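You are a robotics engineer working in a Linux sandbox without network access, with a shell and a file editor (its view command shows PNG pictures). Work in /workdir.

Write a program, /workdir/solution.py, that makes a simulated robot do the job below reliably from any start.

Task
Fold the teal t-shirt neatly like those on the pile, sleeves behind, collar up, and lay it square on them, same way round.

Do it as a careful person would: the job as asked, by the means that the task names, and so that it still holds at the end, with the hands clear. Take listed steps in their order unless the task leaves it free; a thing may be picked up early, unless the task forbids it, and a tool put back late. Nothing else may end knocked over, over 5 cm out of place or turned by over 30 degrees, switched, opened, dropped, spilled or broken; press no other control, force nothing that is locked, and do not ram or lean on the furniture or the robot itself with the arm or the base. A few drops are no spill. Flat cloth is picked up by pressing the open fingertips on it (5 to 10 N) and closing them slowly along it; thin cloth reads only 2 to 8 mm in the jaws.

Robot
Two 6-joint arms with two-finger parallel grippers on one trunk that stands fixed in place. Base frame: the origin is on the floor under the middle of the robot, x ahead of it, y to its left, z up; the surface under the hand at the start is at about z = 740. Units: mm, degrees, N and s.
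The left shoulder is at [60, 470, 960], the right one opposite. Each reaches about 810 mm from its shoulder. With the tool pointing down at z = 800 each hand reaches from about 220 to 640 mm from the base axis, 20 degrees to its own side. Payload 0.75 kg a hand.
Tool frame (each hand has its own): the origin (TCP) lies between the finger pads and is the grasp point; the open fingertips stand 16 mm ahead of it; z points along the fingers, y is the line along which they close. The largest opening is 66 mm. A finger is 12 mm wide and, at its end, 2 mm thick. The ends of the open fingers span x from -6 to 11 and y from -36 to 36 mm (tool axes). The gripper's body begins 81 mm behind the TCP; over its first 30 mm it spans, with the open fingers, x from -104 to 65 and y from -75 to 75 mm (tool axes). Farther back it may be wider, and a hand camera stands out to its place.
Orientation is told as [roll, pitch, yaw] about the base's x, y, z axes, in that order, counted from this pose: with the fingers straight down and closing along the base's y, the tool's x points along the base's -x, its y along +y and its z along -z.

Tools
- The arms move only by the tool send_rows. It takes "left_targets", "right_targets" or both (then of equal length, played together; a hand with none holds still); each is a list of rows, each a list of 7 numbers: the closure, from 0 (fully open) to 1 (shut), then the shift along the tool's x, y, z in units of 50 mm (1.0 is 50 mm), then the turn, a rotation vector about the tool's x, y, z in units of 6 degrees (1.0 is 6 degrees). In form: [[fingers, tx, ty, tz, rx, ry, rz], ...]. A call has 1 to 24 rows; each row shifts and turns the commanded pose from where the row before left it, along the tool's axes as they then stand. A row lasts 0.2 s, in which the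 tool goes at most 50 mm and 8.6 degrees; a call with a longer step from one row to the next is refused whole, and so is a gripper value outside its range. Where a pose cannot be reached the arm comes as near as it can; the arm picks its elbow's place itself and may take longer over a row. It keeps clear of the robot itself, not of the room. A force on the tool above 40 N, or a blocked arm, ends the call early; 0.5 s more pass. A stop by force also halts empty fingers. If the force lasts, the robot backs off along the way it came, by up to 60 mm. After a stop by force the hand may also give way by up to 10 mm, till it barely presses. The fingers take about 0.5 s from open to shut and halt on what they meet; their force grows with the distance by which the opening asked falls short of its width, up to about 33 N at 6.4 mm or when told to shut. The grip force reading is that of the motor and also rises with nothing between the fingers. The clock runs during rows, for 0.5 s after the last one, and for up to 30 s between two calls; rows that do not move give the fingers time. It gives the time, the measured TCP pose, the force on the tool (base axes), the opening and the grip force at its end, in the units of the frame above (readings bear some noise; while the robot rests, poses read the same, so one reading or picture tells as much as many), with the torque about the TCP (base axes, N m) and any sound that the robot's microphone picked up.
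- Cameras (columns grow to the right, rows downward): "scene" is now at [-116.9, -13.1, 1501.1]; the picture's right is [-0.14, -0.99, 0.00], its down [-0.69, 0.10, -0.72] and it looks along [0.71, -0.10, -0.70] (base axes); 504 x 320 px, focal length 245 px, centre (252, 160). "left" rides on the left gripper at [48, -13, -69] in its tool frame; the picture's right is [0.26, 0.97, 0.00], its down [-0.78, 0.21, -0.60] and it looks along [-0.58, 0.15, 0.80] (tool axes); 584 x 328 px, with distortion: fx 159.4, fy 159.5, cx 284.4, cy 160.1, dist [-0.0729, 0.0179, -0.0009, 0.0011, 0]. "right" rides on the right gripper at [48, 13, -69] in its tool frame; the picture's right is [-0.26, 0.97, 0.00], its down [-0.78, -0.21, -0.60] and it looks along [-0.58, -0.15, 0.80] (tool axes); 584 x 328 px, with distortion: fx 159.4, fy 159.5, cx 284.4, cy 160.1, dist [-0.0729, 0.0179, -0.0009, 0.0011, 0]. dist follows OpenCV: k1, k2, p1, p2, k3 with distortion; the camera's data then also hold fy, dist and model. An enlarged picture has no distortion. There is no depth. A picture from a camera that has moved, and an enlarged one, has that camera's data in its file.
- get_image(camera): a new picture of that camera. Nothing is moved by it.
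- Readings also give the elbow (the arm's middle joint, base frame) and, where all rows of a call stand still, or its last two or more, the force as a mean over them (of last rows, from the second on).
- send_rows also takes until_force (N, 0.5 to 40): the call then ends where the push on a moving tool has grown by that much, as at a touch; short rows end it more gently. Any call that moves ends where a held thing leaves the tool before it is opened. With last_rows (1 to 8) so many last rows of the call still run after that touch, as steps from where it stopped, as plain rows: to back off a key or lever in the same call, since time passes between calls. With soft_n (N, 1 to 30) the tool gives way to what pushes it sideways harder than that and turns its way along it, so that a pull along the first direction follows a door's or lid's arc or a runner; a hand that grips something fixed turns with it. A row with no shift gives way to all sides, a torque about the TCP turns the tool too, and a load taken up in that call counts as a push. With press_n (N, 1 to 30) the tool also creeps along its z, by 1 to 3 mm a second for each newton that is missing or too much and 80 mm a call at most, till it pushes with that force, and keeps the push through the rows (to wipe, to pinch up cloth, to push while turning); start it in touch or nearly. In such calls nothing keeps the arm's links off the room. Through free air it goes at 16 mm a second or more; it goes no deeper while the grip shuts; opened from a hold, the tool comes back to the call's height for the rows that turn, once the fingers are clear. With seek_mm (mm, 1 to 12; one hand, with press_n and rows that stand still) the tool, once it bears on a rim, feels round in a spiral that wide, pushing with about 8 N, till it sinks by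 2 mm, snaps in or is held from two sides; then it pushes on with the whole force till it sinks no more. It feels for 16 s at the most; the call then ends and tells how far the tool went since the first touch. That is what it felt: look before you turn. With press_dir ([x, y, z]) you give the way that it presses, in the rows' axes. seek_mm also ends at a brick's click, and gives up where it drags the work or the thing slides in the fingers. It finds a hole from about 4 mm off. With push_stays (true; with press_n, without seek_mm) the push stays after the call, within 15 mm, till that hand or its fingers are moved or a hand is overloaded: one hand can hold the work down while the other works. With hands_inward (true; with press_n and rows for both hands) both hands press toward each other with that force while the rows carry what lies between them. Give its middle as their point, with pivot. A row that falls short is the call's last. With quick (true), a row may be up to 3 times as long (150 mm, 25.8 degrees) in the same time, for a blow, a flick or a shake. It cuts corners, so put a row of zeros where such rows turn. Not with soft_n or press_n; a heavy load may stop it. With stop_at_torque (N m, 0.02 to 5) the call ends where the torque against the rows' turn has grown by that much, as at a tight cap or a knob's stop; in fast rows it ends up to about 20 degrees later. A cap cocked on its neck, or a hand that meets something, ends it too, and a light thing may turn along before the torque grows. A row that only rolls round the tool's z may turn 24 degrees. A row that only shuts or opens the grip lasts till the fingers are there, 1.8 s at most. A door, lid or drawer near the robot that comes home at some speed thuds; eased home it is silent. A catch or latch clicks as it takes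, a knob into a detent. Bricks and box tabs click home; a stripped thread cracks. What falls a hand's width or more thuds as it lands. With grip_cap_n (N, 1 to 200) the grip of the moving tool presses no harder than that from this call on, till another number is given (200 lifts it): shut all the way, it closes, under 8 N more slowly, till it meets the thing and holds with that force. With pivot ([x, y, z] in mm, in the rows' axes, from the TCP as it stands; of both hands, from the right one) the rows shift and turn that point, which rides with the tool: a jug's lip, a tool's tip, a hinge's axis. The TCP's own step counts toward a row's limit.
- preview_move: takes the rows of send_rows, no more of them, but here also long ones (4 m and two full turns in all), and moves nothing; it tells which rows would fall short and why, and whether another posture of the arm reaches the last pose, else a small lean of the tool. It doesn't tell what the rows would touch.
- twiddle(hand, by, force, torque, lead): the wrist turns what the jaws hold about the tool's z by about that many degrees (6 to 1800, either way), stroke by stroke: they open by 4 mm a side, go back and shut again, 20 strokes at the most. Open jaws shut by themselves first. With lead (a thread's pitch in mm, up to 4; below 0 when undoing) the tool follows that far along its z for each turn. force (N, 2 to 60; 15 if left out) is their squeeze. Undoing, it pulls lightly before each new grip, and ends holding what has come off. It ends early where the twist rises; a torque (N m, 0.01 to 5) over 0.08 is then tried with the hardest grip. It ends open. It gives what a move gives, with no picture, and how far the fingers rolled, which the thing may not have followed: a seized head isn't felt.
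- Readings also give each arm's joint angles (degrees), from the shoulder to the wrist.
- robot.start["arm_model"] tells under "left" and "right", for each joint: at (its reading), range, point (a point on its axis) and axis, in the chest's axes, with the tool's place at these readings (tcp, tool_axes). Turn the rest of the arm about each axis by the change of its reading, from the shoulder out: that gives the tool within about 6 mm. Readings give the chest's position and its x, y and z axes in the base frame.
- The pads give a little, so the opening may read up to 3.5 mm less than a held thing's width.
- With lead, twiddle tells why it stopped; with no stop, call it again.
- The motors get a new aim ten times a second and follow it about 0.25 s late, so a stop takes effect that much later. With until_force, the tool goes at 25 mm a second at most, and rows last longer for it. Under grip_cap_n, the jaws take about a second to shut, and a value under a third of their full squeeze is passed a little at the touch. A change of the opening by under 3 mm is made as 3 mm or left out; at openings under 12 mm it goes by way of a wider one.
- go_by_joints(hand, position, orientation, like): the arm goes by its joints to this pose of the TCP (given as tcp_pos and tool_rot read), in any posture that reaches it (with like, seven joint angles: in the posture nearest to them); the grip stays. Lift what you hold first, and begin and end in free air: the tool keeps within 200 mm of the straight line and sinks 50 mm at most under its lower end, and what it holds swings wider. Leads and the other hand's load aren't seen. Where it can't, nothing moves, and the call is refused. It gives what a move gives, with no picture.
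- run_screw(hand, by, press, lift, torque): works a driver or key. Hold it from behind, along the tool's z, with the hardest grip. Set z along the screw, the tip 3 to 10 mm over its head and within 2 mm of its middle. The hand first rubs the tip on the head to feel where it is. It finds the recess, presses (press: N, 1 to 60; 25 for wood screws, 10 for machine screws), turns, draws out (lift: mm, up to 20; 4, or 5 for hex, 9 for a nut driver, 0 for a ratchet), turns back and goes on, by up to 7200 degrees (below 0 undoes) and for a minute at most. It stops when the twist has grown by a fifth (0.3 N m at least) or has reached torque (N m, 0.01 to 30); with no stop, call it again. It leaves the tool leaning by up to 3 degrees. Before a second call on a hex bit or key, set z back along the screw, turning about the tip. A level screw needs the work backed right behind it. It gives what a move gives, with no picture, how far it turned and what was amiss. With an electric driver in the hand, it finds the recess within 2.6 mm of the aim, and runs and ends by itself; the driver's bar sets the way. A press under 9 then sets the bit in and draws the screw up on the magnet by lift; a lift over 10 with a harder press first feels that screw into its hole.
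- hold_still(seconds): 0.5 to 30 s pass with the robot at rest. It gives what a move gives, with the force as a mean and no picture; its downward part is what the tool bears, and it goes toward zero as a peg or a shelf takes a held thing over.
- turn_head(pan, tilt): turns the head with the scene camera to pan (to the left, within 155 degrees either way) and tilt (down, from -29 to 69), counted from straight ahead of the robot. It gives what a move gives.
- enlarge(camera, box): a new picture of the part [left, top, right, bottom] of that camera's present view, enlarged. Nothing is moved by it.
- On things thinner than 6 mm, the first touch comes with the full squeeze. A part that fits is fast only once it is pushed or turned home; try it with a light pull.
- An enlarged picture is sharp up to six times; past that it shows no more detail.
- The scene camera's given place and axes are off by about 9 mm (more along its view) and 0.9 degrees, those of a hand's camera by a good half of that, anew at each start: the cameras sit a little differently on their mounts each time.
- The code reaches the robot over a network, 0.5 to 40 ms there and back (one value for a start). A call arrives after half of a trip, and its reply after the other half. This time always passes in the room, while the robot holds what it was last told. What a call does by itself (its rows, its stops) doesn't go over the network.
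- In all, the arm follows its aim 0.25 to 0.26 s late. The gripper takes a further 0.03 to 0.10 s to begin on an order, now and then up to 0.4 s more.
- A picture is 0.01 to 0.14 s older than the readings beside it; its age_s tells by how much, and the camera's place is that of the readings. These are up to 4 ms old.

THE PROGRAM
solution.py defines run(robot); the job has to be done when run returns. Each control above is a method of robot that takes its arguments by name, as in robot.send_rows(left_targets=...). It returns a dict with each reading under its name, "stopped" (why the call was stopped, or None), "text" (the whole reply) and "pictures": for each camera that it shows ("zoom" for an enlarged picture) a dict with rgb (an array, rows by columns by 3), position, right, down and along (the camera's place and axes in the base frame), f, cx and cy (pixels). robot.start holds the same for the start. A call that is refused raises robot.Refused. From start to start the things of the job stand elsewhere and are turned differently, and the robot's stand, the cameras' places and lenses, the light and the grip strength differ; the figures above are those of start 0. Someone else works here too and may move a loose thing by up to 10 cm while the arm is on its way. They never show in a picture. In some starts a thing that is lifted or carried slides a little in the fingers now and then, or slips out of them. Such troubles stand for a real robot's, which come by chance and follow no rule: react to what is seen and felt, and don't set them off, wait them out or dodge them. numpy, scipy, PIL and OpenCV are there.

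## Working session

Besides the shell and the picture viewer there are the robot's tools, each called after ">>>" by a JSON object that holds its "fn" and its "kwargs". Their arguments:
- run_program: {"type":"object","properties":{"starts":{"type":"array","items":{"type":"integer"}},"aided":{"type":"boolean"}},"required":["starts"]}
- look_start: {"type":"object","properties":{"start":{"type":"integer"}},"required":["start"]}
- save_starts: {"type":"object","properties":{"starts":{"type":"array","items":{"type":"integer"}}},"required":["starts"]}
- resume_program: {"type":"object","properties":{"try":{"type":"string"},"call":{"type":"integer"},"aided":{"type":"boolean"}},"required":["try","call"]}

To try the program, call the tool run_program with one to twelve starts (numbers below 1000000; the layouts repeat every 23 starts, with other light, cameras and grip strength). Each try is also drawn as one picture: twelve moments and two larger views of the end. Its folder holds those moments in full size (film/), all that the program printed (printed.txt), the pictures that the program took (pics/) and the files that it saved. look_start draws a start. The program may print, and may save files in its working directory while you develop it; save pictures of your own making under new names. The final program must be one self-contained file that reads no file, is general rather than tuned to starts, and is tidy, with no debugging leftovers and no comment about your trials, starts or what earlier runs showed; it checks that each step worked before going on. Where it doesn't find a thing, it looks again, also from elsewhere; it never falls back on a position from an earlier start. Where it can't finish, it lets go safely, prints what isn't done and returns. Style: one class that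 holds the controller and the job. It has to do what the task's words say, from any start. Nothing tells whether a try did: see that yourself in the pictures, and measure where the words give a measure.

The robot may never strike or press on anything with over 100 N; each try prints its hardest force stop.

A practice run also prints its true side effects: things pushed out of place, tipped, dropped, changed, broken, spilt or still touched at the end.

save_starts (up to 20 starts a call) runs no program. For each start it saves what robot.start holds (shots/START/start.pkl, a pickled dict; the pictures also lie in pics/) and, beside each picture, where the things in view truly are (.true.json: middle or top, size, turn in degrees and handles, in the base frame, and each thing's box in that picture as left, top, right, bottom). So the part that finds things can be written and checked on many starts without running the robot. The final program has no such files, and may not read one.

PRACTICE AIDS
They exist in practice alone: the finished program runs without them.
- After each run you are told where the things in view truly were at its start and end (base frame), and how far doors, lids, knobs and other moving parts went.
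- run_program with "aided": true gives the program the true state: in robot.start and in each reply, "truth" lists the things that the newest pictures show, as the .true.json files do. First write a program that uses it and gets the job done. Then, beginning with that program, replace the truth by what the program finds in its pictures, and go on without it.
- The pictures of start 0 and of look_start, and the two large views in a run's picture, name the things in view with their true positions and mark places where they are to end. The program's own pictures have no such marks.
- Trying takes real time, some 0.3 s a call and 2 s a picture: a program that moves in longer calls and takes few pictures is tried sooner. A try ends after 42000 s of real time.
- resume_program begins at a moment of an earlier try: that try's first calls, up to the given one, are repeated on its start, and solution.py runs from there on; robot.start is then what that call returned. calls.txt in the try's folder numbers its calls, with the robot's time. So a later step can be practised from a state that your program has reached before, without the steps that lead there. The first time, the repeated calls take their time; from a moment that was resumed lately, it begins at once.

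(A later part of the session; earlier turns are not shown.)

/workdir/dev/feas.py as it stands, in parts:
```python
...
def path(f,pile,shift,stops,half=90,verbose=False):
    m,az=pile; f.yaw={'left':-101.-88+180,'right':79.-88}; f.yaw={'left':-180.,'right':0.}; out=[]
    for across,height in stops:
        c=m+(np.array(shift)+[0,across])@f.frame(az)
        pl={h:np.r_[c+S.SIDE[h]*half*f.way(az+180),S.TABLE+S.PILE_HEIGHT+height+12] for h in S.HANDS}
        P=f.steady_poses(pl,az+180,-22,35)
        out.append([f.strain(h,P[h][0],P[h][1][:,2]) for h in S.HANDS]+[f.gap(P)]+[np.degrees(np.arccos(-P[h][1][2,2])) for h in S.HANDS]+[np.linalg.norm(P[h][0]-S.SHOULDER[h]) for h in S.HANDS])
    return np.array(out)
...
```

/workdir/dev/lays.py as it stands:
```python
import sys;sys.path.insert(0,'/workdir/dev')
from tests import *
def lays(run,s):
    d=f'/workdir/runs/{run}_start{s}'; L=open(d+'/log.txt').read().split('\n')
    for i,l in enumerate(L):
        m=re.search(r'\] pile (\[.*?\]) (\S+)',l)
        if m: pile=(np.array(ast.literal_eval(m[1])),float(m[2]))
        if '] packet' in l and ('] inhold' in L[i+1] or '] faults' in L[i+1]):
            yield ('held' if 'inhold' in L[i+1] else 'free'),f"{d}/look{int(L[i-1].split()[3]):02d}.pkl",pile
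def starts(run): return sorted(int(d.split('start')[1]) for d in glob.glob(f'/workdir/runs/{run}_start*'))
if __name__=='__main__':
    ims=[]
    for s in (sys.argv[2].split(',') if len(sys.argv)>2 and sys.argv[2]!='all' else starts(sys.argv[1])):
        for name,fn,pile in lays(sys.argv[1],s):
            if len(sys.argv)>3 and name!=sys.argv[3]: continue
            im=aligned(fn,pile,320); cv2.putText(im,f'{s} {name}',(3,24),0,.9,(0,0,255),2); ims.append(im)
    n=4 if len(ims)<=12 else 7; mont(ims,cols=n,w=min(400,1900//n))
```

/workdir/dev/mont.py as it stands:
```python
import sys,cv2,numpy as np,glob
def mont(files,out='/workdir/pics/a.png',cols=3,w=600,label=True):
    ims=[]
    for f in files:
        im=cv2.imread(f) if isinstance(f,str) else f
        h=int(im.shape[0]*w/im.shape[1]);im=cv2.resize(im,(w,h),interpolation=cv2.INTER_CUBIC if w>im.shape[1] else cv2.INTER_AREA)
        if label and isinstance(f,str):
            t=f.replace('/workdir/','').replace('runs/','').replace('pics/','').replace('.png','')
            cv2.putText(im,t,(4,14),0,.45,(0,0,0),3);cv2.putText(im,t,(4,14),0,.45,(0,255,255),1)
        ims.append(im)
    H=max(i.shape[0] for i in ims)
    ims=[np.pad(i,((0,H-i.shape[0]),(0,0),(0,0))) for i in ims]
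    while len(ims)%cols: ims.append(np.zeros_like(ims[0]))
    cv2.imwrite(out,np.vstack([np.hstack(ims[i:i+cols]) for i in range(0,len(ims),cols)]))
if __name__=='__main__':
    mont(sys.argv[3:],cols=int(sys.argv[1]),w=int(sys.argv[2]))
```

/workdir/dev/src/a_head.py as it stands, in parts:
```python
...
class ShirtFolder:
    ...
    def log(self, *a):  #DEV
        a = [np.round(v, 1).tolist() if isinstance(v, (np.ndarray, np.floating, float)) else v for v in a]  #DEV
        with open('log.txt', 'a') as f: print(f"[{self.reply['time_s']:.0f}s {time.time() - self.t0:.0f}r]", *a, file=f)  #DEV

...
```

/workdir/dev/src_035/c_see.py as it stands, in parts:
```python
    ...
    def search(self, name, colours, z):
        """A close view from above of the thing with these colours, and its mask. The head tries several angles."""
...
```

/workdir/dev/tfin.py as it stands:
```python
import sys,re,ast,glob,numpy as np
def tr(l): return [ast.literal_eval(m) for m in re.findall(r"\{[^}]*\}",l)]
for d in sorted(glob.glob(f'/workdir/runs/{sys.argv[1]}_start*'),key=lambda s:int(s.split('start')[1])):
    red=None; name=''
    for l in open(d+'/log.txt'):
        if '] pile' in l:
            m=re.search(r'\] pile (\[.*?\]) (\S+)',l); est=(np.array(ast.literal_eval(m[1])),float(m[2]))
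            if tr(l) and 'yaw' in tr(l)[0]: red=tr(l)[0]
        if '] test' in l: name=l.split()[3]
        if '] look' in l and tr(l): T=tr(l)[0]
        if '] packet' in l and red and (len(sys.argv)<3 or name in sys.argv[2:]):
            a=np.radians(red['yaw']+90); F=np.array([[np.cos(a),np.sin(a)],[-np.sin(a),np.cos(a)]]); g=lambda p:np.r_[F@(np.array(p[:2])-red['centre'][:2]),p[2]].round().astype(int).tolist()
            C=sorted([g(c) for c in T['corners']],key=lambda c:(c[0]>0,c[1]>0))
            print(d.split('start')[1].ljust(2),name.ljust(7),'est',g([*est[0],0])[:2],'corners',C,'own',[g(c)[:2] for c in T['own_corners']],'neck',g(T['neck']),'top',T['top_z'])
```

View /workdir/pics/b.png

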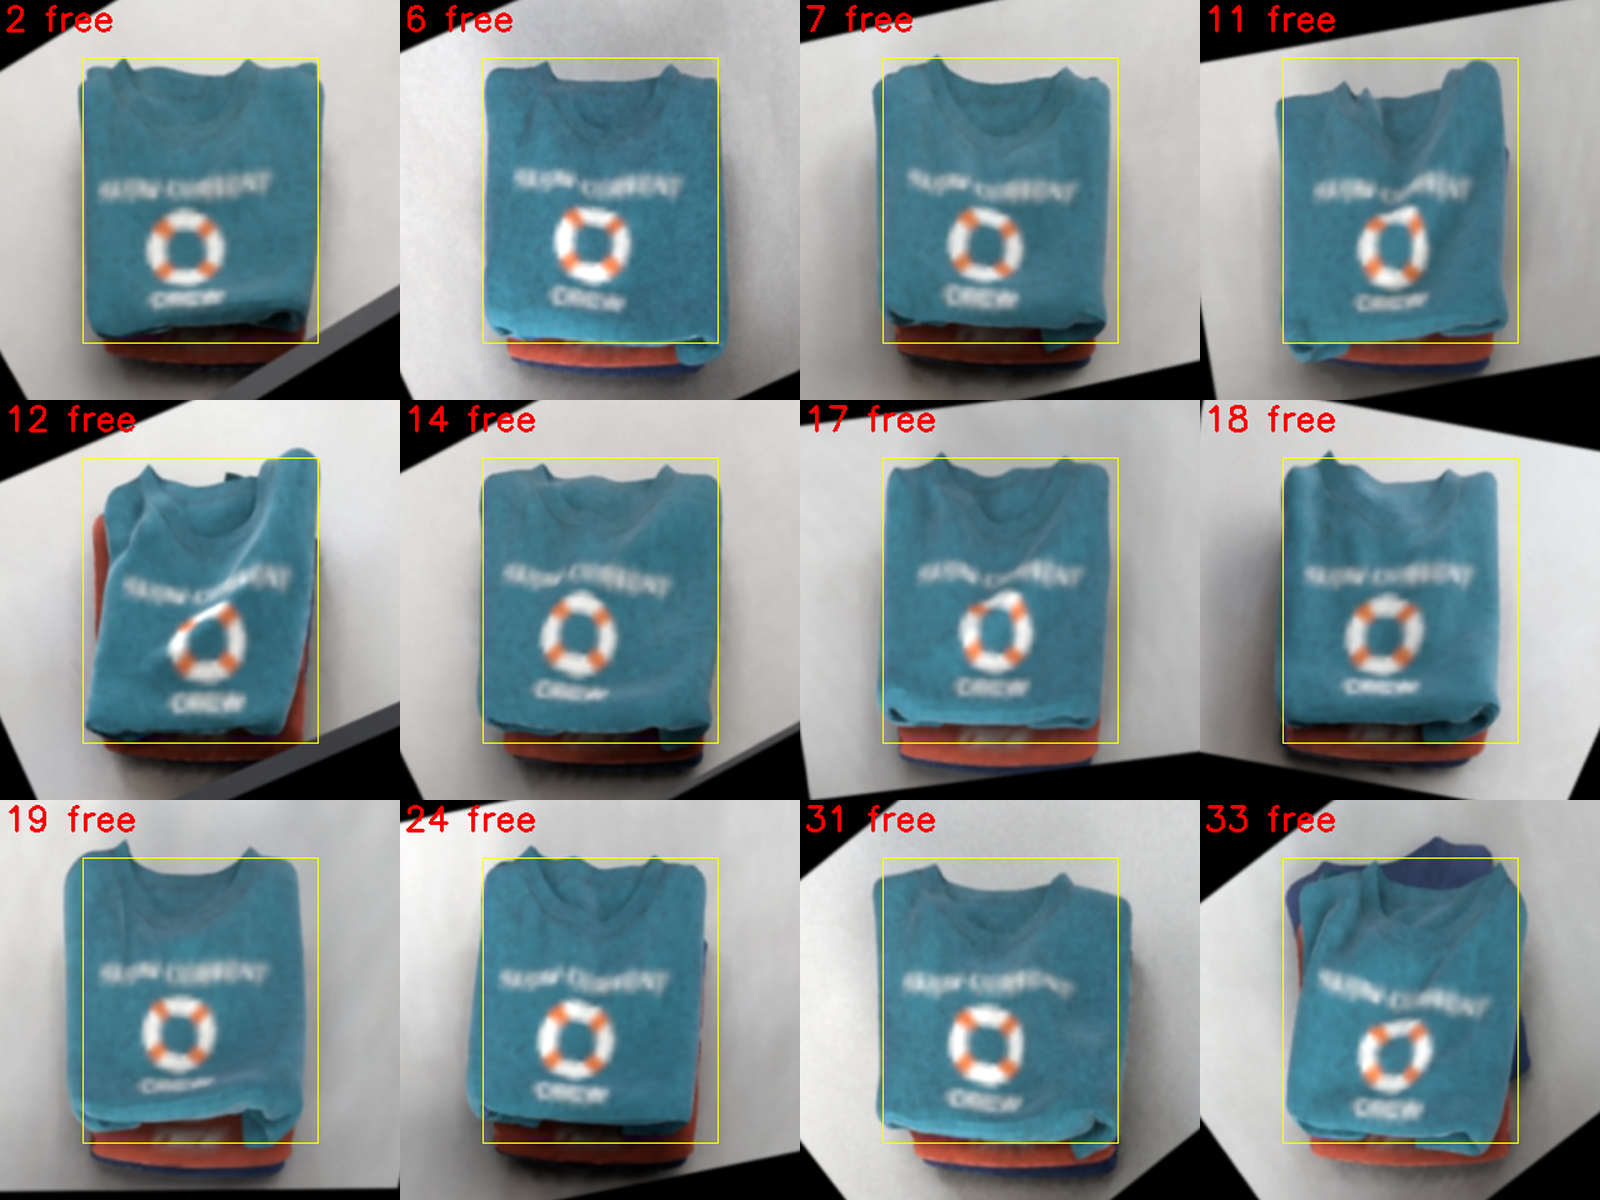

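View /workdir/pics/a.png

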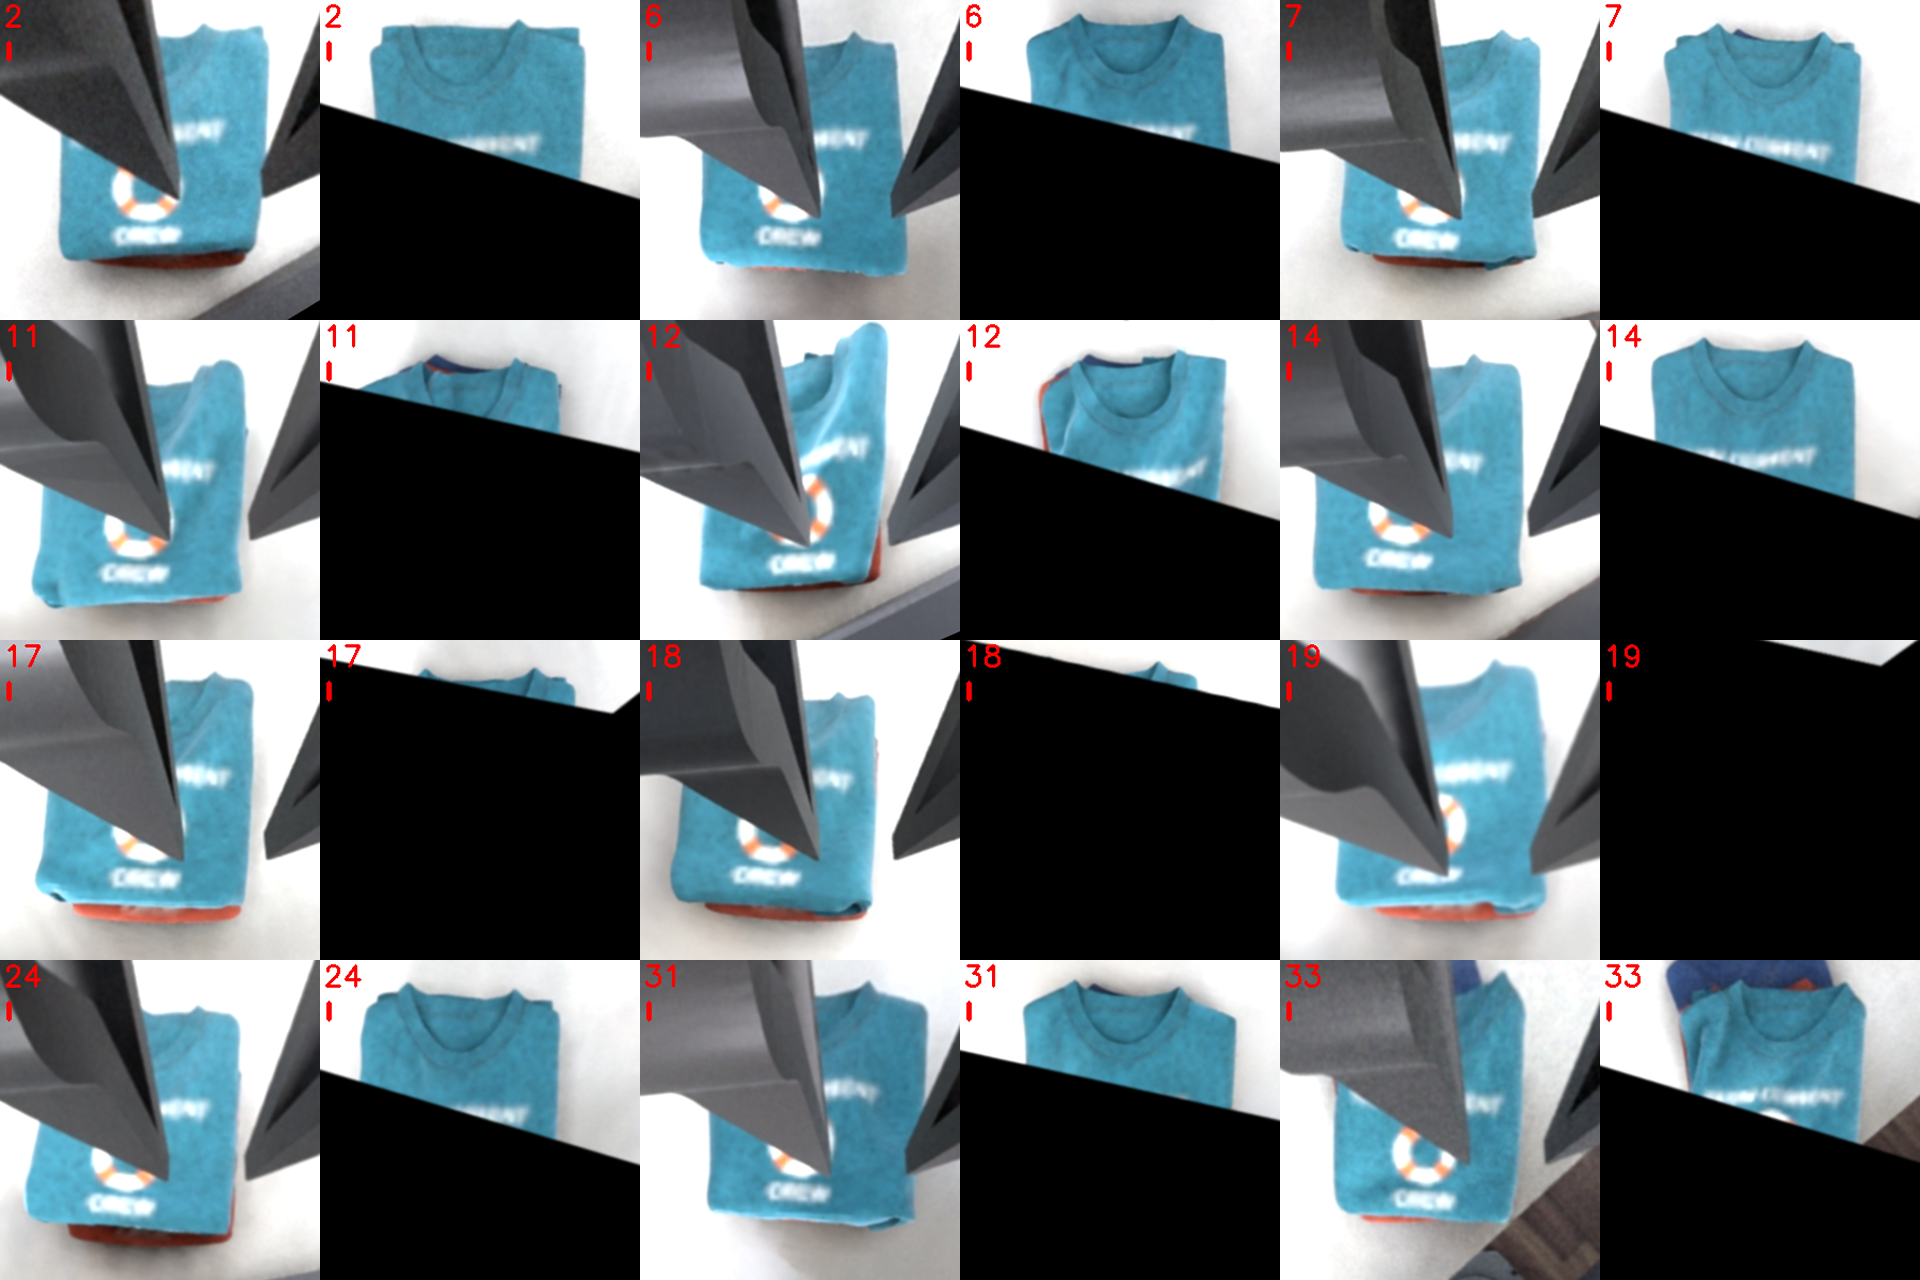

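```bash
cd /workdir; python3 dev/lays.py 036 11,12,33,17; python3 dev/tfin.py 036 | grep -E '^(11|12|33|17|2) ' | cut -c1-200; grep -E "hanging|pinch |carried|pile|test" runs/036_start12/log.txt | tail -24 | cut -c1-230
```

```text
2  lay     est [-3, -1] corners [[-97, -79, 796], [-106, 81, 806], [116, -92, 795], [116, 85, 809]] own [[116, 20], [112, -45], [40, 33], [30, -47]] neck [107, 8, 788] top 817.0
2  lay     est [-3, -1] corners [[-97, -81, 794], [-105, 84, 801], [116, -94, 791], [113, 93, 788]] own [[114, 23], [111, -44], [40, 33], [30, -47]] neck [105, 12, 788] top 816.0
11 lay     est [-2, 1] corners [[-84, -88, 793], [-109, 81, 800], [119, -73, 806], [117, 64, 802]] own [[87, 26], [115, -30], [26, 47], [48, -25]] neck [116, 0, 782] top 836.0
11 lay     est [-2, 1] corners [[-97, -89, 795], [-125, 78, 797], [103, -78, 798], [97, 66, 802]] own [[71, 17], [99, -25], [16, 55], [33, -33]] neck [102, -1, 783] top 826.0
11 lay     est [-2, 1] corners [[-97, -89, 794], [-124, 81, 795], [103, -79, 796], [78, 103, 799]] own [[65, 19], [99, -26], [16, 55], [29, -31]] neck [99, 5, 783] top 817.0
12 lay     est [-1, -2] corners [[-82, -55, 792], [-88, 95, 802], [121, -71, 809], [125, 54, 808]] own [[113, 42], [121, -4], [80, 73], [8, -25]] neck [118, 8, 793] top 824.0
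12 lay     est [-1, -2] corners [[-106, -55, 799], [-99, 89, 808], [103, -88, 804], [107, 42, 801]] own [[95, 24], [111, -28], [73, 53], [-6, -54]] neck [100, -9, 792] top 827.0
12 lay     est [-1, -2] corners [[-102, -66, 800], [-101, 92, 797], [103, -94, 798], [91, 72, 793]] own [[94, 21], [111, -28], [73, 52], [-6, -56]] neck [101, -10, 790] top 822.0
12 lay     est [-1, -2] corners [[-112, -68, 797], [-33, -206, 800], [159, -128, 808], [64, 10, 792]] own [[93, -33], [132, -68], [59, -17], [45, -150]] neck [115, -56, 789] top 821.0
17 lay     est [-4, 2] corners [[-95, -76, 799], [-90, 94, 814], [117, -78, 794], [104, 82, 794]] own [[110, 29], [107, -15], [26, 64], [30, -35]] neck [110, -2, 789] top 818.0
17 lay     est [-4, 2] corners [[-95, -78, 797], [-88, 98, 798], [117, -82, 785], [106, 88, 788]] own [[109, 29], [107, -16], [26, 64], [30, -35]] neck [111, -1, 788] top 816.0
17 lay     est [-4, 2] corners [[-51, -122, 799], [128, -53, 789], [10, -287, 797], [205, -204, 784]] own [[154, -105], [169, -147], [64, -107], [108, -195]] neck [167, -133, 788] top 816.0
33 lay     est [-5, 0] corners [[-121, -64, 796], [-113, 74, 797], [91, -91, 794], [105, 65, 795]] own [[93, 18], [84, -5], [4, 50], [25, -44]] neck [92, -27, 793] top 819.0
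33 lay     est [-5, 0] corners [[-120, -64, 797], [-87, 92, 797], [93, -93, 784], [106, 68, 794]] own [[96, 18], [85, -5], [4, 50], [28, -43]] neck [96, -28, 791] top 817.0
33 lay     est [-5, 0] corners [[46, -85, 796], [261, -70, 784], [46, 74, 797], [241, 89, 794]] own [[242, 39], [234, 14], [144, 51], [188, -34]] neck [251, -6, 790] top 817.0
33 lay     est [-5, 0] corners [[40, -59, 796], [252, -35, 783], [33, 101, 798], [227, 123, 794]] own [[231, 74], [222, 48], [132, 83], [178, -2]] neck [241, 28, 790] top 816.0
[88s 1462r] carried | l [467, 185, 1023] err [-1, 4, -10] F [-5, 3, -2] w 3.1 g 33 | r [370, -82, 1013] err [-2, -1, -18] F [1, 1, -1] w 3.2 g 25
[90s 1508r] carried | l [471, 192, 1010] err [0, 0, 0] F [0, -2, 0] w 3.1 g 33 | r [361, -96, 1024] err [0, 0, 0] F [0, 1, -1] w 3.2 g 24
[94s 1604r] carried | l [496, -133, 1010] err [-5, 1, -27] F [-5, 5, -1] w 2.9 g 33 | r [205, -83, 1014] err [1, -2, -9] F [1, -2, -1] w 3.4 g 25
[98s 1703r] carried | l [555, 166, 760] err [1, 0, -20] F [-4, 2, 1] w 2.9 g 32 | r [259, 220, 756] err [3, 1, -5] F [0, -2, 1] w 3.4 g 24
[107s 1770r] pile [326.8, -254.0] 11.5 [221.0, 178.5] None None
[124s 1794r] pile [328.7, -161.6] -23.4 [219.0, 180.0] None None
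[124s 1799r] pile [328.7, -161.6] -23.4 [219.0, 180.0] None None
[124s 1799r] pinch [501.7, 177.7, -100.4, 18.0] [473.2, 22.3, 79.6, 21.0]
[142s 2249r] carried | l [418, 178, 1110] err [-2, 4, -7] F [-3, 3, -3] w 3.6 g 33 | r [424, 25, 1085] err [4, -1, -31] F [1, 1, 0] w 5.8 g 21
[143s 2279r] carried | l [416, 187, 1100] err [-1, -3, -6] F [-3, 2, -3] w 3.6 g 33 | r [423, 18, 1102] err [-2, 5, -26] F [4, 5, 0] w 5.8 g 22
[143s 2280r] hanging 79.0 {'centre': [419.0, 90.0, 1000.0], 'corners': [[449.0, 188.0, 1071.0], [410.0, 198.0, 1079.0], [406.0, -38.0, 987.0], [455.0, -9.0, 869.0]], 'top_z': 1128.0, 'own_corners': [[429.0, -12.0, 1069.0], [444.0,
[143s 2288r] pile [328.7, -161.6] -23.4 [219.0, 180.0] {'centre': [331.0, -160.0, 771.0], 'yaw': -114.0} {'centre': [336.0, -165.0, 750.0], 'yaw': -117.0}
[143s 2288r] test lay [-0.5, 0.0]
[150s 2500r] carried | l [351, 101, 1070] err [5, -2, -13] F [3, -2, 1] w 3.2 g 33 | r [504, 34, 1084] err [-6, 1, -20] F [-5, -2, -2] w 5.2 g 20
[153s 2569r] carried | l [294, -14, 925] err [0, 2, -10] F [-1, 3, 0] w 3.2 g 33 | r [454, -87, 929] err [-4, -1, -13] F [-5, -4, -2] w 4.7 g 33
[155s 2615r] carried | l [257, -106, 926] err [2, 2, -11] F [-1, 4, 0] w 3.2 g 33 | r [417, -177, 931] err [-1, 1, -9] F [1, 0, 0] w 4.5 g 33
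[157s 2665r] carried | l [207, -227, 917] err [5, 2, -16] F [0, 6, 0] w 3.2 g 33 | r [359, -297, 926] err [-7, 3, -5] F [0, 0, 1] w 4.5 g 33
[159s 2766r] carried | l [272, -55, 801] err [-4, 1, -19] F [2, -4, -1] w 3.2 g 33 | r [435, -131, 800] err [-5, -4, -9] F [-4, -5, 2] w 4.5 g 33
[159s 2769r] test lay [-16.5, -11.2]
[163s 2878r] carried | l [330, 94, 1082] err [4, -6, -14] F [3, -1, 0] w 3.2 g 33 | r [484, 30, 1068] err [-6, 2, -18] F [-4, -4, -2] w 4.3 g 33
[165s 2926r] carried | l [274, -14, 925] err [-1, 6, -10] F [-2, 2, -1] w 3.2 g 33 | r [435, -91, 928] err [-4, 0, -12] F [-3, -4, -1] w 4.3 g 33
[167s 2965r] carried | l [236, -108, 925] err [1, 4, -12] F [-1, 3, 0] w 3.2 g 33 | r [394, -178, 919] err [-4, 4, -20] F [4, 4, 0] w 4.1 g 33
[168s 3023r] carried | l [189, -231, 920] err [6, 2, -14] F [0, 7, 0] w 3.2 g 33 | r [341, -301, 938] err [-6, 2, -4] F [0, 0, 1] w 4.1 g 32
[171s 3110r] carried | l [255, -60, 802] err [-3, 0, -16] F [2, -4, -2] w 3.2 g 33 | r [414, -137, 794] err [-7, -6, -14] F [3, 2, 4] w 4.3 g 33
```

View /workdir/pics/a.png

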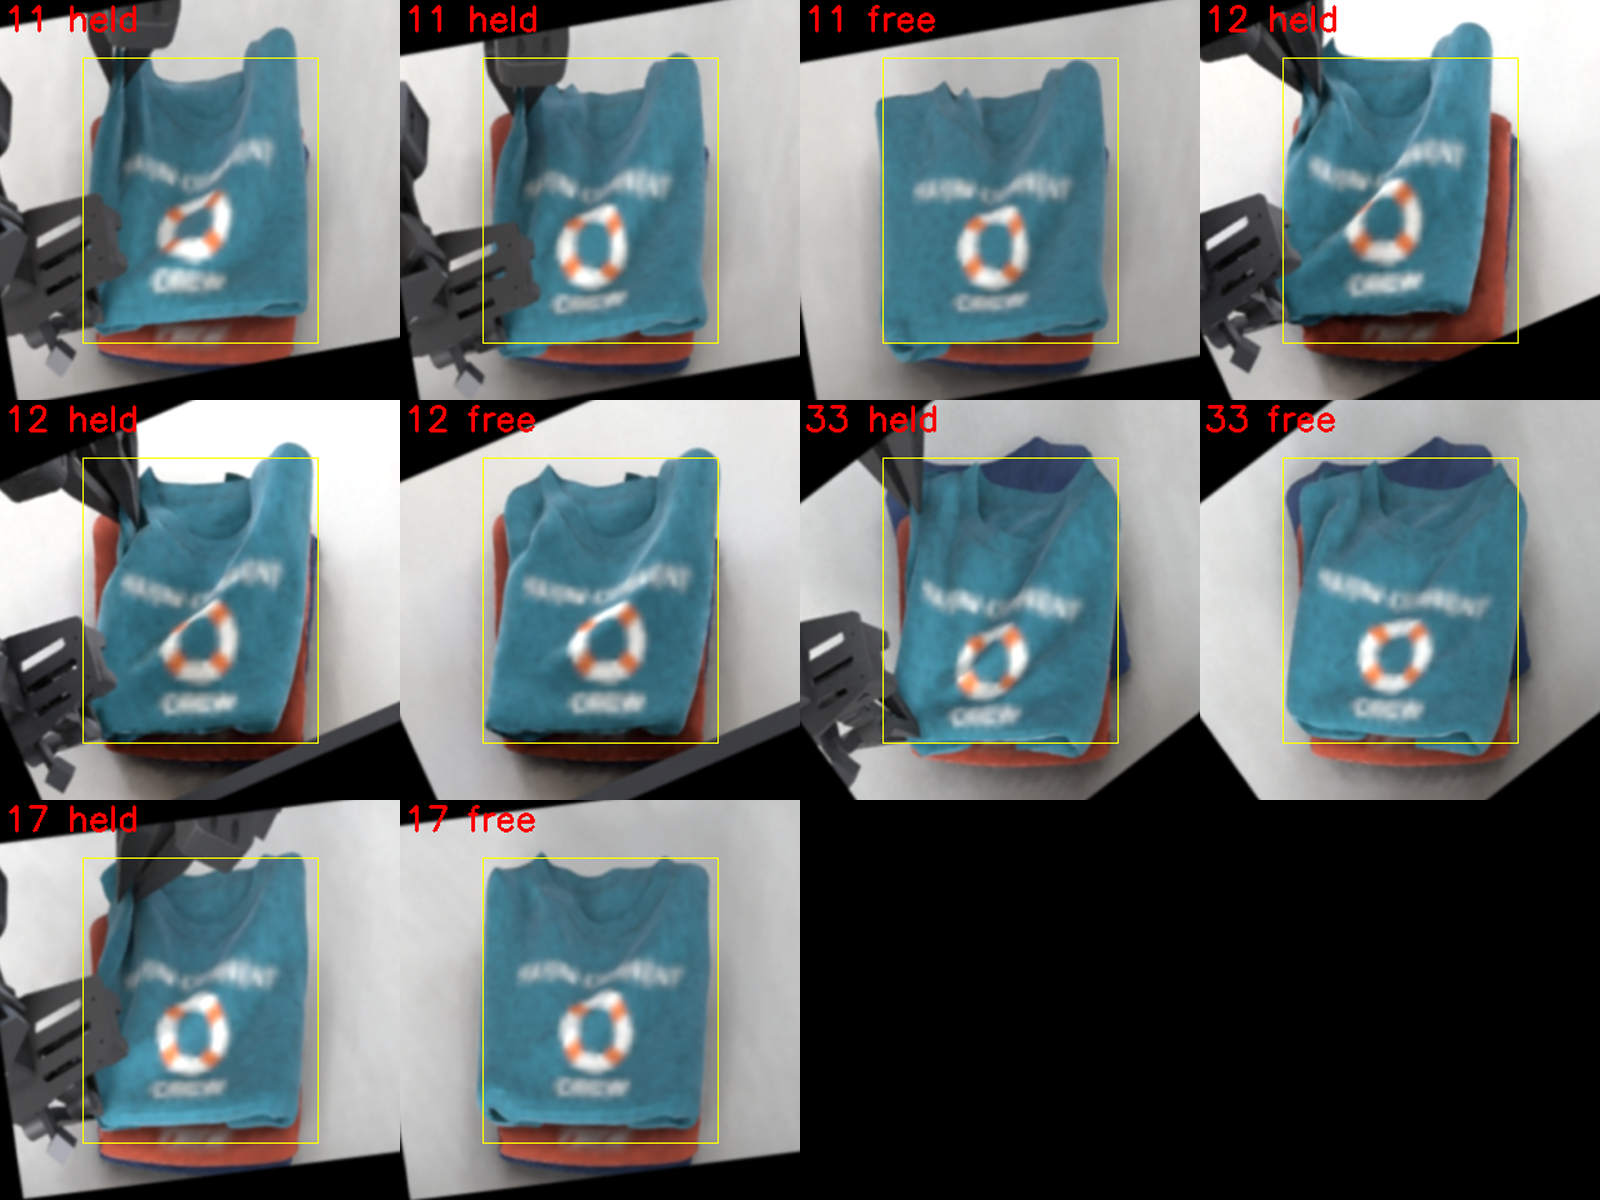

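```bash
cd /workdir; cat > dev/shear.py <<'E'
import sys,re,ast,glob,numpy as np
def tr(l): return [ast.literal_eval(m) for m in re.findall(r"\{[^}]*\}",l)]
def hands(l):
    g=[np.array(ast.literal_eval(m),float) for m in re.findall(r'(\[[-\d, ]+\])',l[l.index('|'):])]; w=[float(v) for v in re.findall(r' w ([\d.]+)',l)]
    return g[0],g[3],w
def data(runs):
  for run in runs:
    for d in sorted(glob.glob(f'/workdir/runs/{run}_start*'),key=lambda s:int(s.split('start')[1])):
      red=None; name=''; k=0; C=[]; H=None
      for l in open(d+'/log.txt'):
        if '] pile' in l and tr(l) and 'yaw' in tr(l)[0]: red=tr(l)[0]
        if '] pile' in l: m=re.search(r'\] pile (\[.*?\]) (\S+)',l); est=(np.array(ast.literal_eval(m[1])),float(m[2]))
        if '] pinch ' in l: P=[np.array(ast.literal_eval(m)) for m in re.findall(r'\[[-\d., ]+\]',l[l.index('pinch'):])]
        if '] fit' in l:
            f=np.array(ast.literal_eval(re.search(r'fit (\[.*?\])',l)[1]))
            if f[3]>-150: F0=f
        if '] carried' in l: C.append(hands(l))
        if '] hanging' in l: H=(tr(l)[0] if tr(l) else None,C[-1],float(l.split()[3]),P,F0); k=0
        if '] test' in l: name=l.split()[3]; C=[]
        if '] look' in l and tr(l): T=tr(l)[0]
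        if '] inhold' in l and red and len(C)==5 and H[0]:
            a=np.radians(red['yaw']+90); F=np.array([[np.cos(a),np.sin(a)],[-np.sin(a),np.cos(a)]]); g=lambda p:np.r_[F@(np.array(p[:2])-red['centre'][:2]),p[2]]
            K=np.array(sorted([g(c) for c in T['corners']],key=lambda c:(c[0]>0,c[1]>0)))
            yield dict(run=run,s=int(d.split('start')[1]),k=k,name=name,K=K,own=np.array([g(c) for c in T['own_corners']]),neck=g(T['neck']),top=T['top_z'],H=H,C=[(g(a),g(b),w) for a,b,w in C],est=g([*est[0],0]),wr=float(l.split()[-1]),az=red['yaw']+90,red=red); k+=1
if __name__=='__main__':
  rows=[]
  for D in data(sys.argv[1:]):
    if D['k']: continue
    K=D['K']; T,(l,r,w),half,P,F0=D['H']; mid=(l+r)/2
    right=(K[0,0]+K[2,0])/2; left=(K[1,0]+K[3,0])/2
    sl=[c[0][2]-c[1][2] for c in D['C']]; al=[(c[0][0]+c[1][0])/2 for c in D['C']]
    low=min(T['corners'],key=lambda c:c[2])
    rows.append((right-left,f"{D['run']} {D['s']:2d} sh {right-left:4.0f} R {K[0,0]:4.0f} {K[2,0]:4.0f} w {K[0,1]:4.0f} {K[2,1]:4.0f} own {D['own'][2,0]:3.0f} {D['own'][3,0]:3.0f} top {D['top']:.0f} wr {D['wr']:.0f} | hang dy {T['centre'][1]-mid[1]:4.0f} dz {T['centre'][2]-mid[2]:4.0f} sl {l[2]-r[2]:3.0f} half {half:.0f} w {w} | slope {np.round(sl).astype(int).tolist()} along {np.round(al).astype(int).tolist()} az {D['az']:.0f}"))
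  for _,t in sorted(rows): print(t)
E
python3 dev/shear.py 033 034 035 036
```

```text
033  0 sh  -21 R -128   90 w  -77  -81 own  -9  29 top 823 wr 17 | hang dy    1 dz -100 sl  -4 half 76 w [6.7, 6.7] | slope [-18, 8, -14, 0, -6] along [-2, -8, -6, -6, -7] az -24
034  5 sh  -19 R -128   84 w  -75  -88 own -16  34 top 819 wr 20 | hang dy   -6 dz -101 sl   0 half 78 w [6.3, 4.2] | slope [-21, 6, -11, -1, -2] along [-15, -12, -10, -6, -13] az -37
033  5 sh  -18 R -120   87 w  -81  -90 own -16  35 top 822 wr 17 | hang dy   -8 dz -100 sl   0 half 78 w [4.0, 5.0] | slope [-13, 8, -13, -12, -3] along [-12, -11, -10, -9, -12] az -38
035  0 sh  -17 R -119  100 w  -67  -80 own   3  12 top 823 wr 23 | hang dy    0 dz -104 sl   0 half 76 w [6.5, 6.3] | slope [-17, -2, -5, -2, -3] along [-4, -7, -7, -4, -7] az -23
036 31 sh  -16 R -108   87 w  -94 -101 own  12  29 top 830 wr 18 | hang dy   -4 dz  -98 sl   0 half 78 w [5.6, 6.4] | slope [-17, 1, 6, -14, 0] along [-14, -12, -10, -8, -14] az -38
034  6 sh  -16 R -114   95 w  -95  -85 own -16  46 top 823 wr 20 | hang dy   -1 dz  -97 sl   2 half 78 w [5.5, 6.2] | slope [-10, 6, -7, -15, -1] along [-12, -12, -12, -6, -12] az -25
033  8 sh  -16 R -122   86 w  -79  -96 own   1  40 top 829 wr 21 | hang dy   -8 dz  -98 sl  -1 half 80 w [3.9, 7.3] | slope [-18, 13, -5, -16, -8] along [-14, -15, -12, -12, -16] az -37
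033  9 sh  -15 R -107  103 w  -71  -76 own  -1  25 top 834 wr 32 | hang dy   -2 dz -102 sl  -3 half 80 w [6.4, 4.5] | slope [-13, -1, 7, -21, 1] along [-4, -6, -6, -4, -6] az 1
036  6 sh  -15 R -119  100 w  -98  -91 own  -3  34 top 822 wr 16 | hang dy    0 dz  -96 sl   1 half 79 w [5.1, 6.2] | slope [-15, -4, 9, -17, -1] along [-9, -7, -7, -4, -6] az -25
034  0 sh  -14 R -111  100 w  -83  -79 own  -4  31 top 822 wr 17 | hang dy   -4 dz  -98 sl  -5 half 76 w [6.1, 6.3] | slope [-13, -4, 3, -17, 2] along [-5, -6, -3, -3, -5] az -23
035  6 sh  -13 R -119   87 w  -81  -91 own -20  41 top 829 wr 27 | hang dy   -0 dz  -98 sl   5 half 78 w [7.0, 7.4] | slope [-13, -8, -2, -7, 0] along [-9, -10, -8, -8, -8] az -25
035  8 sh  -13 R -127   86 w  -98  -98 own -17  28 top 832 wr 20 | hang dy   -5 dz  -96 sl  -2 half 83 w [5.3, 6.2] | slope [-16, -9, 12, -16, 11] along [-21, -17, -18, -13, -18] az -42
036 33 sh  -11 R -121   91 w  -64  -91 own   4  25 top 819 wr 24 | hang dy   -6 dz -108 sl  -3 half 72 w [6.6, 6.3] | slope [-12, -5, 3, -19, 9] along [-17, -14, -11, -9, -15] az -38
034  1 sh  -11 R -104  107 w  -80  -74 own  23  20 top 823 wr 20 | hang dy   -3 dz -100 sl  -3 half 82 w [6.8, 6.5] | slope [-14, -9, -4, 0, -1] along [-8, -5, -3, -4, -9] az -9
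036 14 sh  -10 R -104   93 w  -86  -91 own   1  46 top 822 wr 14 | hang dy    0 dz -104 sl   1 half 82 w [6.2, 6.2] | slope [-15, -4, 8, -18, 1] along [-10, -10, -9, -5, -9] az -29
034  8 sh   -8 R -117   86 w  -87 -102 own  -3   9 top 829 wr 29 | hang dy  -10 dz -104 sl  -3 half 80 w [4.8, 6.7] | slope [-9, -3, -13, -9, 2] along [-15, -16, -14, -13, -16] az -37
034  9 sh   -8 R -106  107 w  -59  -67 own  16  33 top 822 wr 24 | hang dy   -3 dz -101 sl  -2 half 78 w [6.2, 4.8] | slope [-12, -5, 5, -19, 17] along [-9, -8, -6, -2, -6] az 1
033 15 sh   -7 R -103  107 w  -71  -79 own  43   9 top 820 wr 22 | hang dy   -8 dz -102 sl   0 half 82 w [5.8, 7.0] | slope [-12, -3, 5, -21, 5] along [-5, -7, -8, -9, -10] az 2
035  1 sh   -5 R -100  119 w  -75  -77 own  45  26 top 822 wr 16 | hang dy   -5 dz -103 sl  -4 half 82 w [6.2, 6.2] | slope [-12, -12, -1, -6, 2] along [-13, -6, -2, 1, -9] az -8
033 16 sh   -5 R -107  105 w  -79  -84 own  15  38 top 822 wr 18 | hang dy    5 dz -103 sl  -2 half 80 w [6.9, 6.4] | slope [-16, -2, 1, -12, 5] along [-5, -3, 0, 0, -3] az 7
033 13 sh   -4 R -108   97 w  -87 -100 own  29  17 top 830 wr 18 | hang dy   -4 dz -102 sl   3 half 79 w [6.7, 7.4] | slope [-11, 1, 0, -20, 10] along [-10, -12, -12, -14, -13] az -44
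034 10 sh   -3 R -114  101 w  -72  -81 own   0  38 top 818 wr 28 | hang dy   -4 dz -102 sl   1 half 78 w [6.4, 4.8] | slope [-12, -4, -8, -8, 12] along [-14, -12, -10, -9, -14] az -37
035 16 sh   -3 R  -94   98 w  -69  -85 own  13  47 top 826 wr 24 | hang dy    4 dz -100 sl  -3 half 78 w [4.1, 6.3] | slope [-9, -5, -4, -10, 8] along [-5, -6, -3, 3, -3] az -7
035  5 sh   -2 R -112  105 w  -84  -78 own -18  38 top 829 wr 16 | hang dy   -8 dz  -99 sl   0 half 77 w [4.4, 6.1] | slope [-10, -8, -7, 6, -11] along [-12, -9, -7, -5, -10] az -37
036 24 sh   -2 R  -99  115 w  -68  -68 own  24  13 top 819 wr 19 | hang dy   -2 dz -100 sl  -2 half 77 w [5.1, 6.2] | slope [-5, -9, -12, 0, 5] along [-4, -5, 0, 2, -5] az -12
035 13 sh   -2 R -104   95 w  -91 -100 own  16  29 top 826 wr 22 | hang dy   -6 dz -106 sl  -4 half 79 w [6.2, 6.2] | slope [-9, -11, 9, -11, 7] along [-12, -13, -13, -12, -13] az -46
033  6 sh   -2 R -104  101 w  -94  -99 own  23  54 top 826 wr 18 | hang dy   -2 dz -100 sl   7 half 78 w [6.2, 6.2] | slope [-13, -9, 8, -9, -4] along [-10, -9, -5, -3, -7] az -15
034 16 sh   -2 R  -93  108 w  -81  -92 own  25  40 top 820 wr 17 | hang dy    0 dz -106 sl   3 half 77 w [3.2, 6.3] | slope [-7, -11, -4, -3, 0] along [-6, -4, -2, 1, -5] az 5
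036 19 sh   -1 R -102  110 w  -75  -75 own  13  46 top 828 wr 16 | hang dy   -2 dz  -98 sl   3 half 78 w [7.4, 7.4] | slope [-13, -6, 2, -14, 1] along [-12, -8, -4, 0, -7] az -1
035  9 sh   -1 R -102  104 w  -64  -73 own  25  16 top 818 wr 21 | hang dy   -2 dz -104 sl  -2 half 81 w [4.5, 4.7] | slope [-11, 6, -8, -15, 5] along [-10, -10, -8, -2, -9] az 1
036 18 sh   -0 R  -97  107 w  -75  -76 own  12  41 top 823 wr 23 | hang dy    4 dz -102 sl  -1 half 78 w [7.2, 5.3] | slope [-9, -3, 1, -17, -2] along [-10, -7, -5, -2, -8] az 9
035 10 sh    1 R -112  103 w  -65  -78 own   5  32 top 819 wr 32 | hang dy   -4 dz -102 sl   1 half 76 w [4.8, 4.8] | slope [-12, -8, -2, -7, 7] along [-18, -15, -11, -8, -14] az -32
036  7 sh    1 R  -99  104 w  -85  -80 own   1  25 top 826 wr 18 | hang dy   -2 dz  -98 sl  -4 half 76 w [5.0, 6.8] | slope [-10, -9, 7, -10, -7] along [-10, -8, -4, 1, -8] az -14
036 12 sh    2 R  -82  121 w  -55  -71 own  80   8 top 824 wr 22 | hang dy  -12 dz -101 sl  -2 half 79 w [3.6, 5.8] | slope [-14, -4, -5, -9, 1] along [-4, -5, -2, -2, -7] az -24
035  3 sh    2 R  -96  109 w  -95  -78 own   7  50 top 821 wr 16 | hang dy   -2 dz -100 sl  -1 half 76 w [6.2, 6.4] | slope [-8, -8, 5, -15, 1] along [-9, -6, -4, 4, -6] az 0
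033  1 sh    3 R  -91  115 w  -81  -80 own  25  28 top 825 wr 14 | hang dy   -2 dz  -98 sl   1 half 79 w [6.2, 6.8] | slope [-12, -7, -2, -8, 4] along [-9, -4, 0, 4, -6] az -10
034 13 sh    3 R -100  108 w  -77  -89 own  24  36 top 836 wr 29 | hang dy   -4 dz -102 sl  -3 half 79 w [6.7, 7.1] | slope [-16, 7, 12, -18, 1] along [-19, -2, -4, -3, -1] az -48
035 15 sh    4 R -103  115 w  -68  -76 own  30  15 top 821 wr 26 | hang dy   -2 dz -105 sl  -4 half 80 w [2.9, 6.4] | slope [-4, -7, 1, -20, 5] along [-8, -8, -8, -7, -9] az 2
036 17 sh    4 R  -95  117 w  -76  -78 own  26  30 top 818 wr 17 | hang dy   -0 dz -104 sl   0 half 76 w [6.1, 6.4] | slope [-10, -6, 5, -19, 1] along [-5, -7, -7, -5, -6] az -7
036  2 sh    5 R  -97  116 w  -79  -92 own  40  30 top 817 wr 17 | hang dy   -8 dz  -98 sl  -6 half 78 w [6.8, 6.5] | slope [-16, -7, 8, -7, -1] along [-2, -5, -4, 0, -5] az -31
034  3 sh    6 R -101  110 w  -60  -77 own  15  41 top 832 wr 19 | hang dy   -1 dz  -99 sl  -4 half 78 w [7.0, 6.7] | slope [-6, -10, 7, -15, 1] along [-8, -5, -4, 2, -6] az 0
035  4 sh    9 R -102  110 w  -85  -99 own  46  35 top 828 wr 18 | hang dy   -6 dz  -97 sl   0 half 78 w [4.7, 7.1] | slope [-16, 7, -14, -9, 8] along [-10, -9, -12, -8, -10] az -48
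033  3 sh   12 R  -96  112 w  -85  -76 own  23  21 top 826 wr 14 | hang dy   -2 dz -104 sl   0 half 80 w [6.2, 5.9] | slope [-6, -9, 6, -13, 0] along [-10, -7, -4, 3, -8] az 0
033  4 sh   13 R  -77  126 w  -79  -83 own  45  42 top 833 wr 18 | hang dy   -4 dz -104 sl   5 half 78 w [5.9, 6.8] | slope [-14, -2, -2, -4, 9] along [-17, 0, -2, 0, 1] az -49
036 11 sh   13 R  -84  119 w  -88  -73 own  26  48 top 836 wr 15 | hang dy   -5 dz -105 sl  -4 half 79 w [6.2, 6.6] | slope [-17, 15, -9, -8, -6] along [-11, -9, -4, 3, -9] az -12
```

```bash
cd /workdir; cat > dev/shear2.py <<'E'
import sys;sys.path.insert(0,'/workdir/dev')
from shear import *
from collections import defaultdict
R=defaultdict(dict)
for D in data(['034','035']):
    K=D['K']; R[(D['run'],D['s'])][(D['k'],D['name'])]=np.r_[K[0,0],K[2,0],K[1,0],K[3,0],K[0,1],K[2,1],D['own'][2,0],D['own'][0,0],D['own'][1,0],D['top'],D['wr']]
names=sorted({(k[0],n) for k,v in R.items() for n in v})
np.set_printoptions(linewidth=200,suppress=True)
print('                 nearR farR nearL farL  wnear wfar sleeve hemL hemR top wr')
for run,n in names:
    if n[0]==0: continue
    d=np.array([v[n]-v[(0,'0/0')] for k,v in R.items() if k[0]==run and n in v])
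    print(run,n,len(d),np.median(d,0).round(0),'mad',np.median(abs(d-np.median(d,0)),0).round(0)[:2])
E
python3 dev/shear2.py; cat dev/hang.py | head -30
```

```text
                 nearR farR nearL farL  wnear wfar sleeve hemL hemR top wr
034 (1, '14/0') 9 [15.  8.  0. -1. -2.  7. 19.  0. 11.  3. -0.] mad [1. 4.]
034 (2, '0/-16') 9 [ 8.  6.  0. -1.  0.  1. 12. -3.  7.  3. -2.] mad [4. 2.]
034 (3, '26/0') 9 [17. 11.  0. -1. -2. 20. 14. -3. -9. 12.  4.] mad [7. 1.]
034 (4, '0/0') 8 [ -5.  -3.  -1.  -2.  -3.  -2. -13.  -7. -24.   4.   1.] mad [7. 1.]
034 (5, '10/-10') 8 [  3.   4.  -1.  -2.   4.   3.  20.  -9. -19.   6.   2.] mad [7. 3.]
035 (1, '14/0') 12 [ 4.  3.  2.  1.  0. -4. 22. -1. 10.  0.  1.] mad [4. 4.]
035 (2, '8/-8') 12 [10.  5.  1.  0.  0.  1. 18. -3. 13.  0.  2.] mad [4. 5.]
035 (3, '8/0') 12 [  3.  -0.   2.   2.   2.   1.   5.  -9. -11.  -1.   0.] mad [7. 5.]
import sys,glob,re;sys.path.insert(0,'/workdir/dev')
from mont import mont
run=sys.argv[1]; fs=[]
for s in sys.argv[2].split(','):
    d=f'/workdir/runs/{run}_start{s}'
    T=[float(re.match(r'\[(\d+)s',l)[1]) for l in open(d+'/log.txt') if sys.argv[3] in l]
    L=[float(l.split()[1]) for l in open(d+'/calls.txt') if 'enlarge' in l]
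    Z=sorted(glob.glob(d+'/pics/*zoom.png'))
    for t in T: fs.append(Z[min(range(len(L)),key=lambda i:abs(L[i]-t))])
mont(fs,cols=int(sys.argv[4]),w=int(sys.argv[5]))
```

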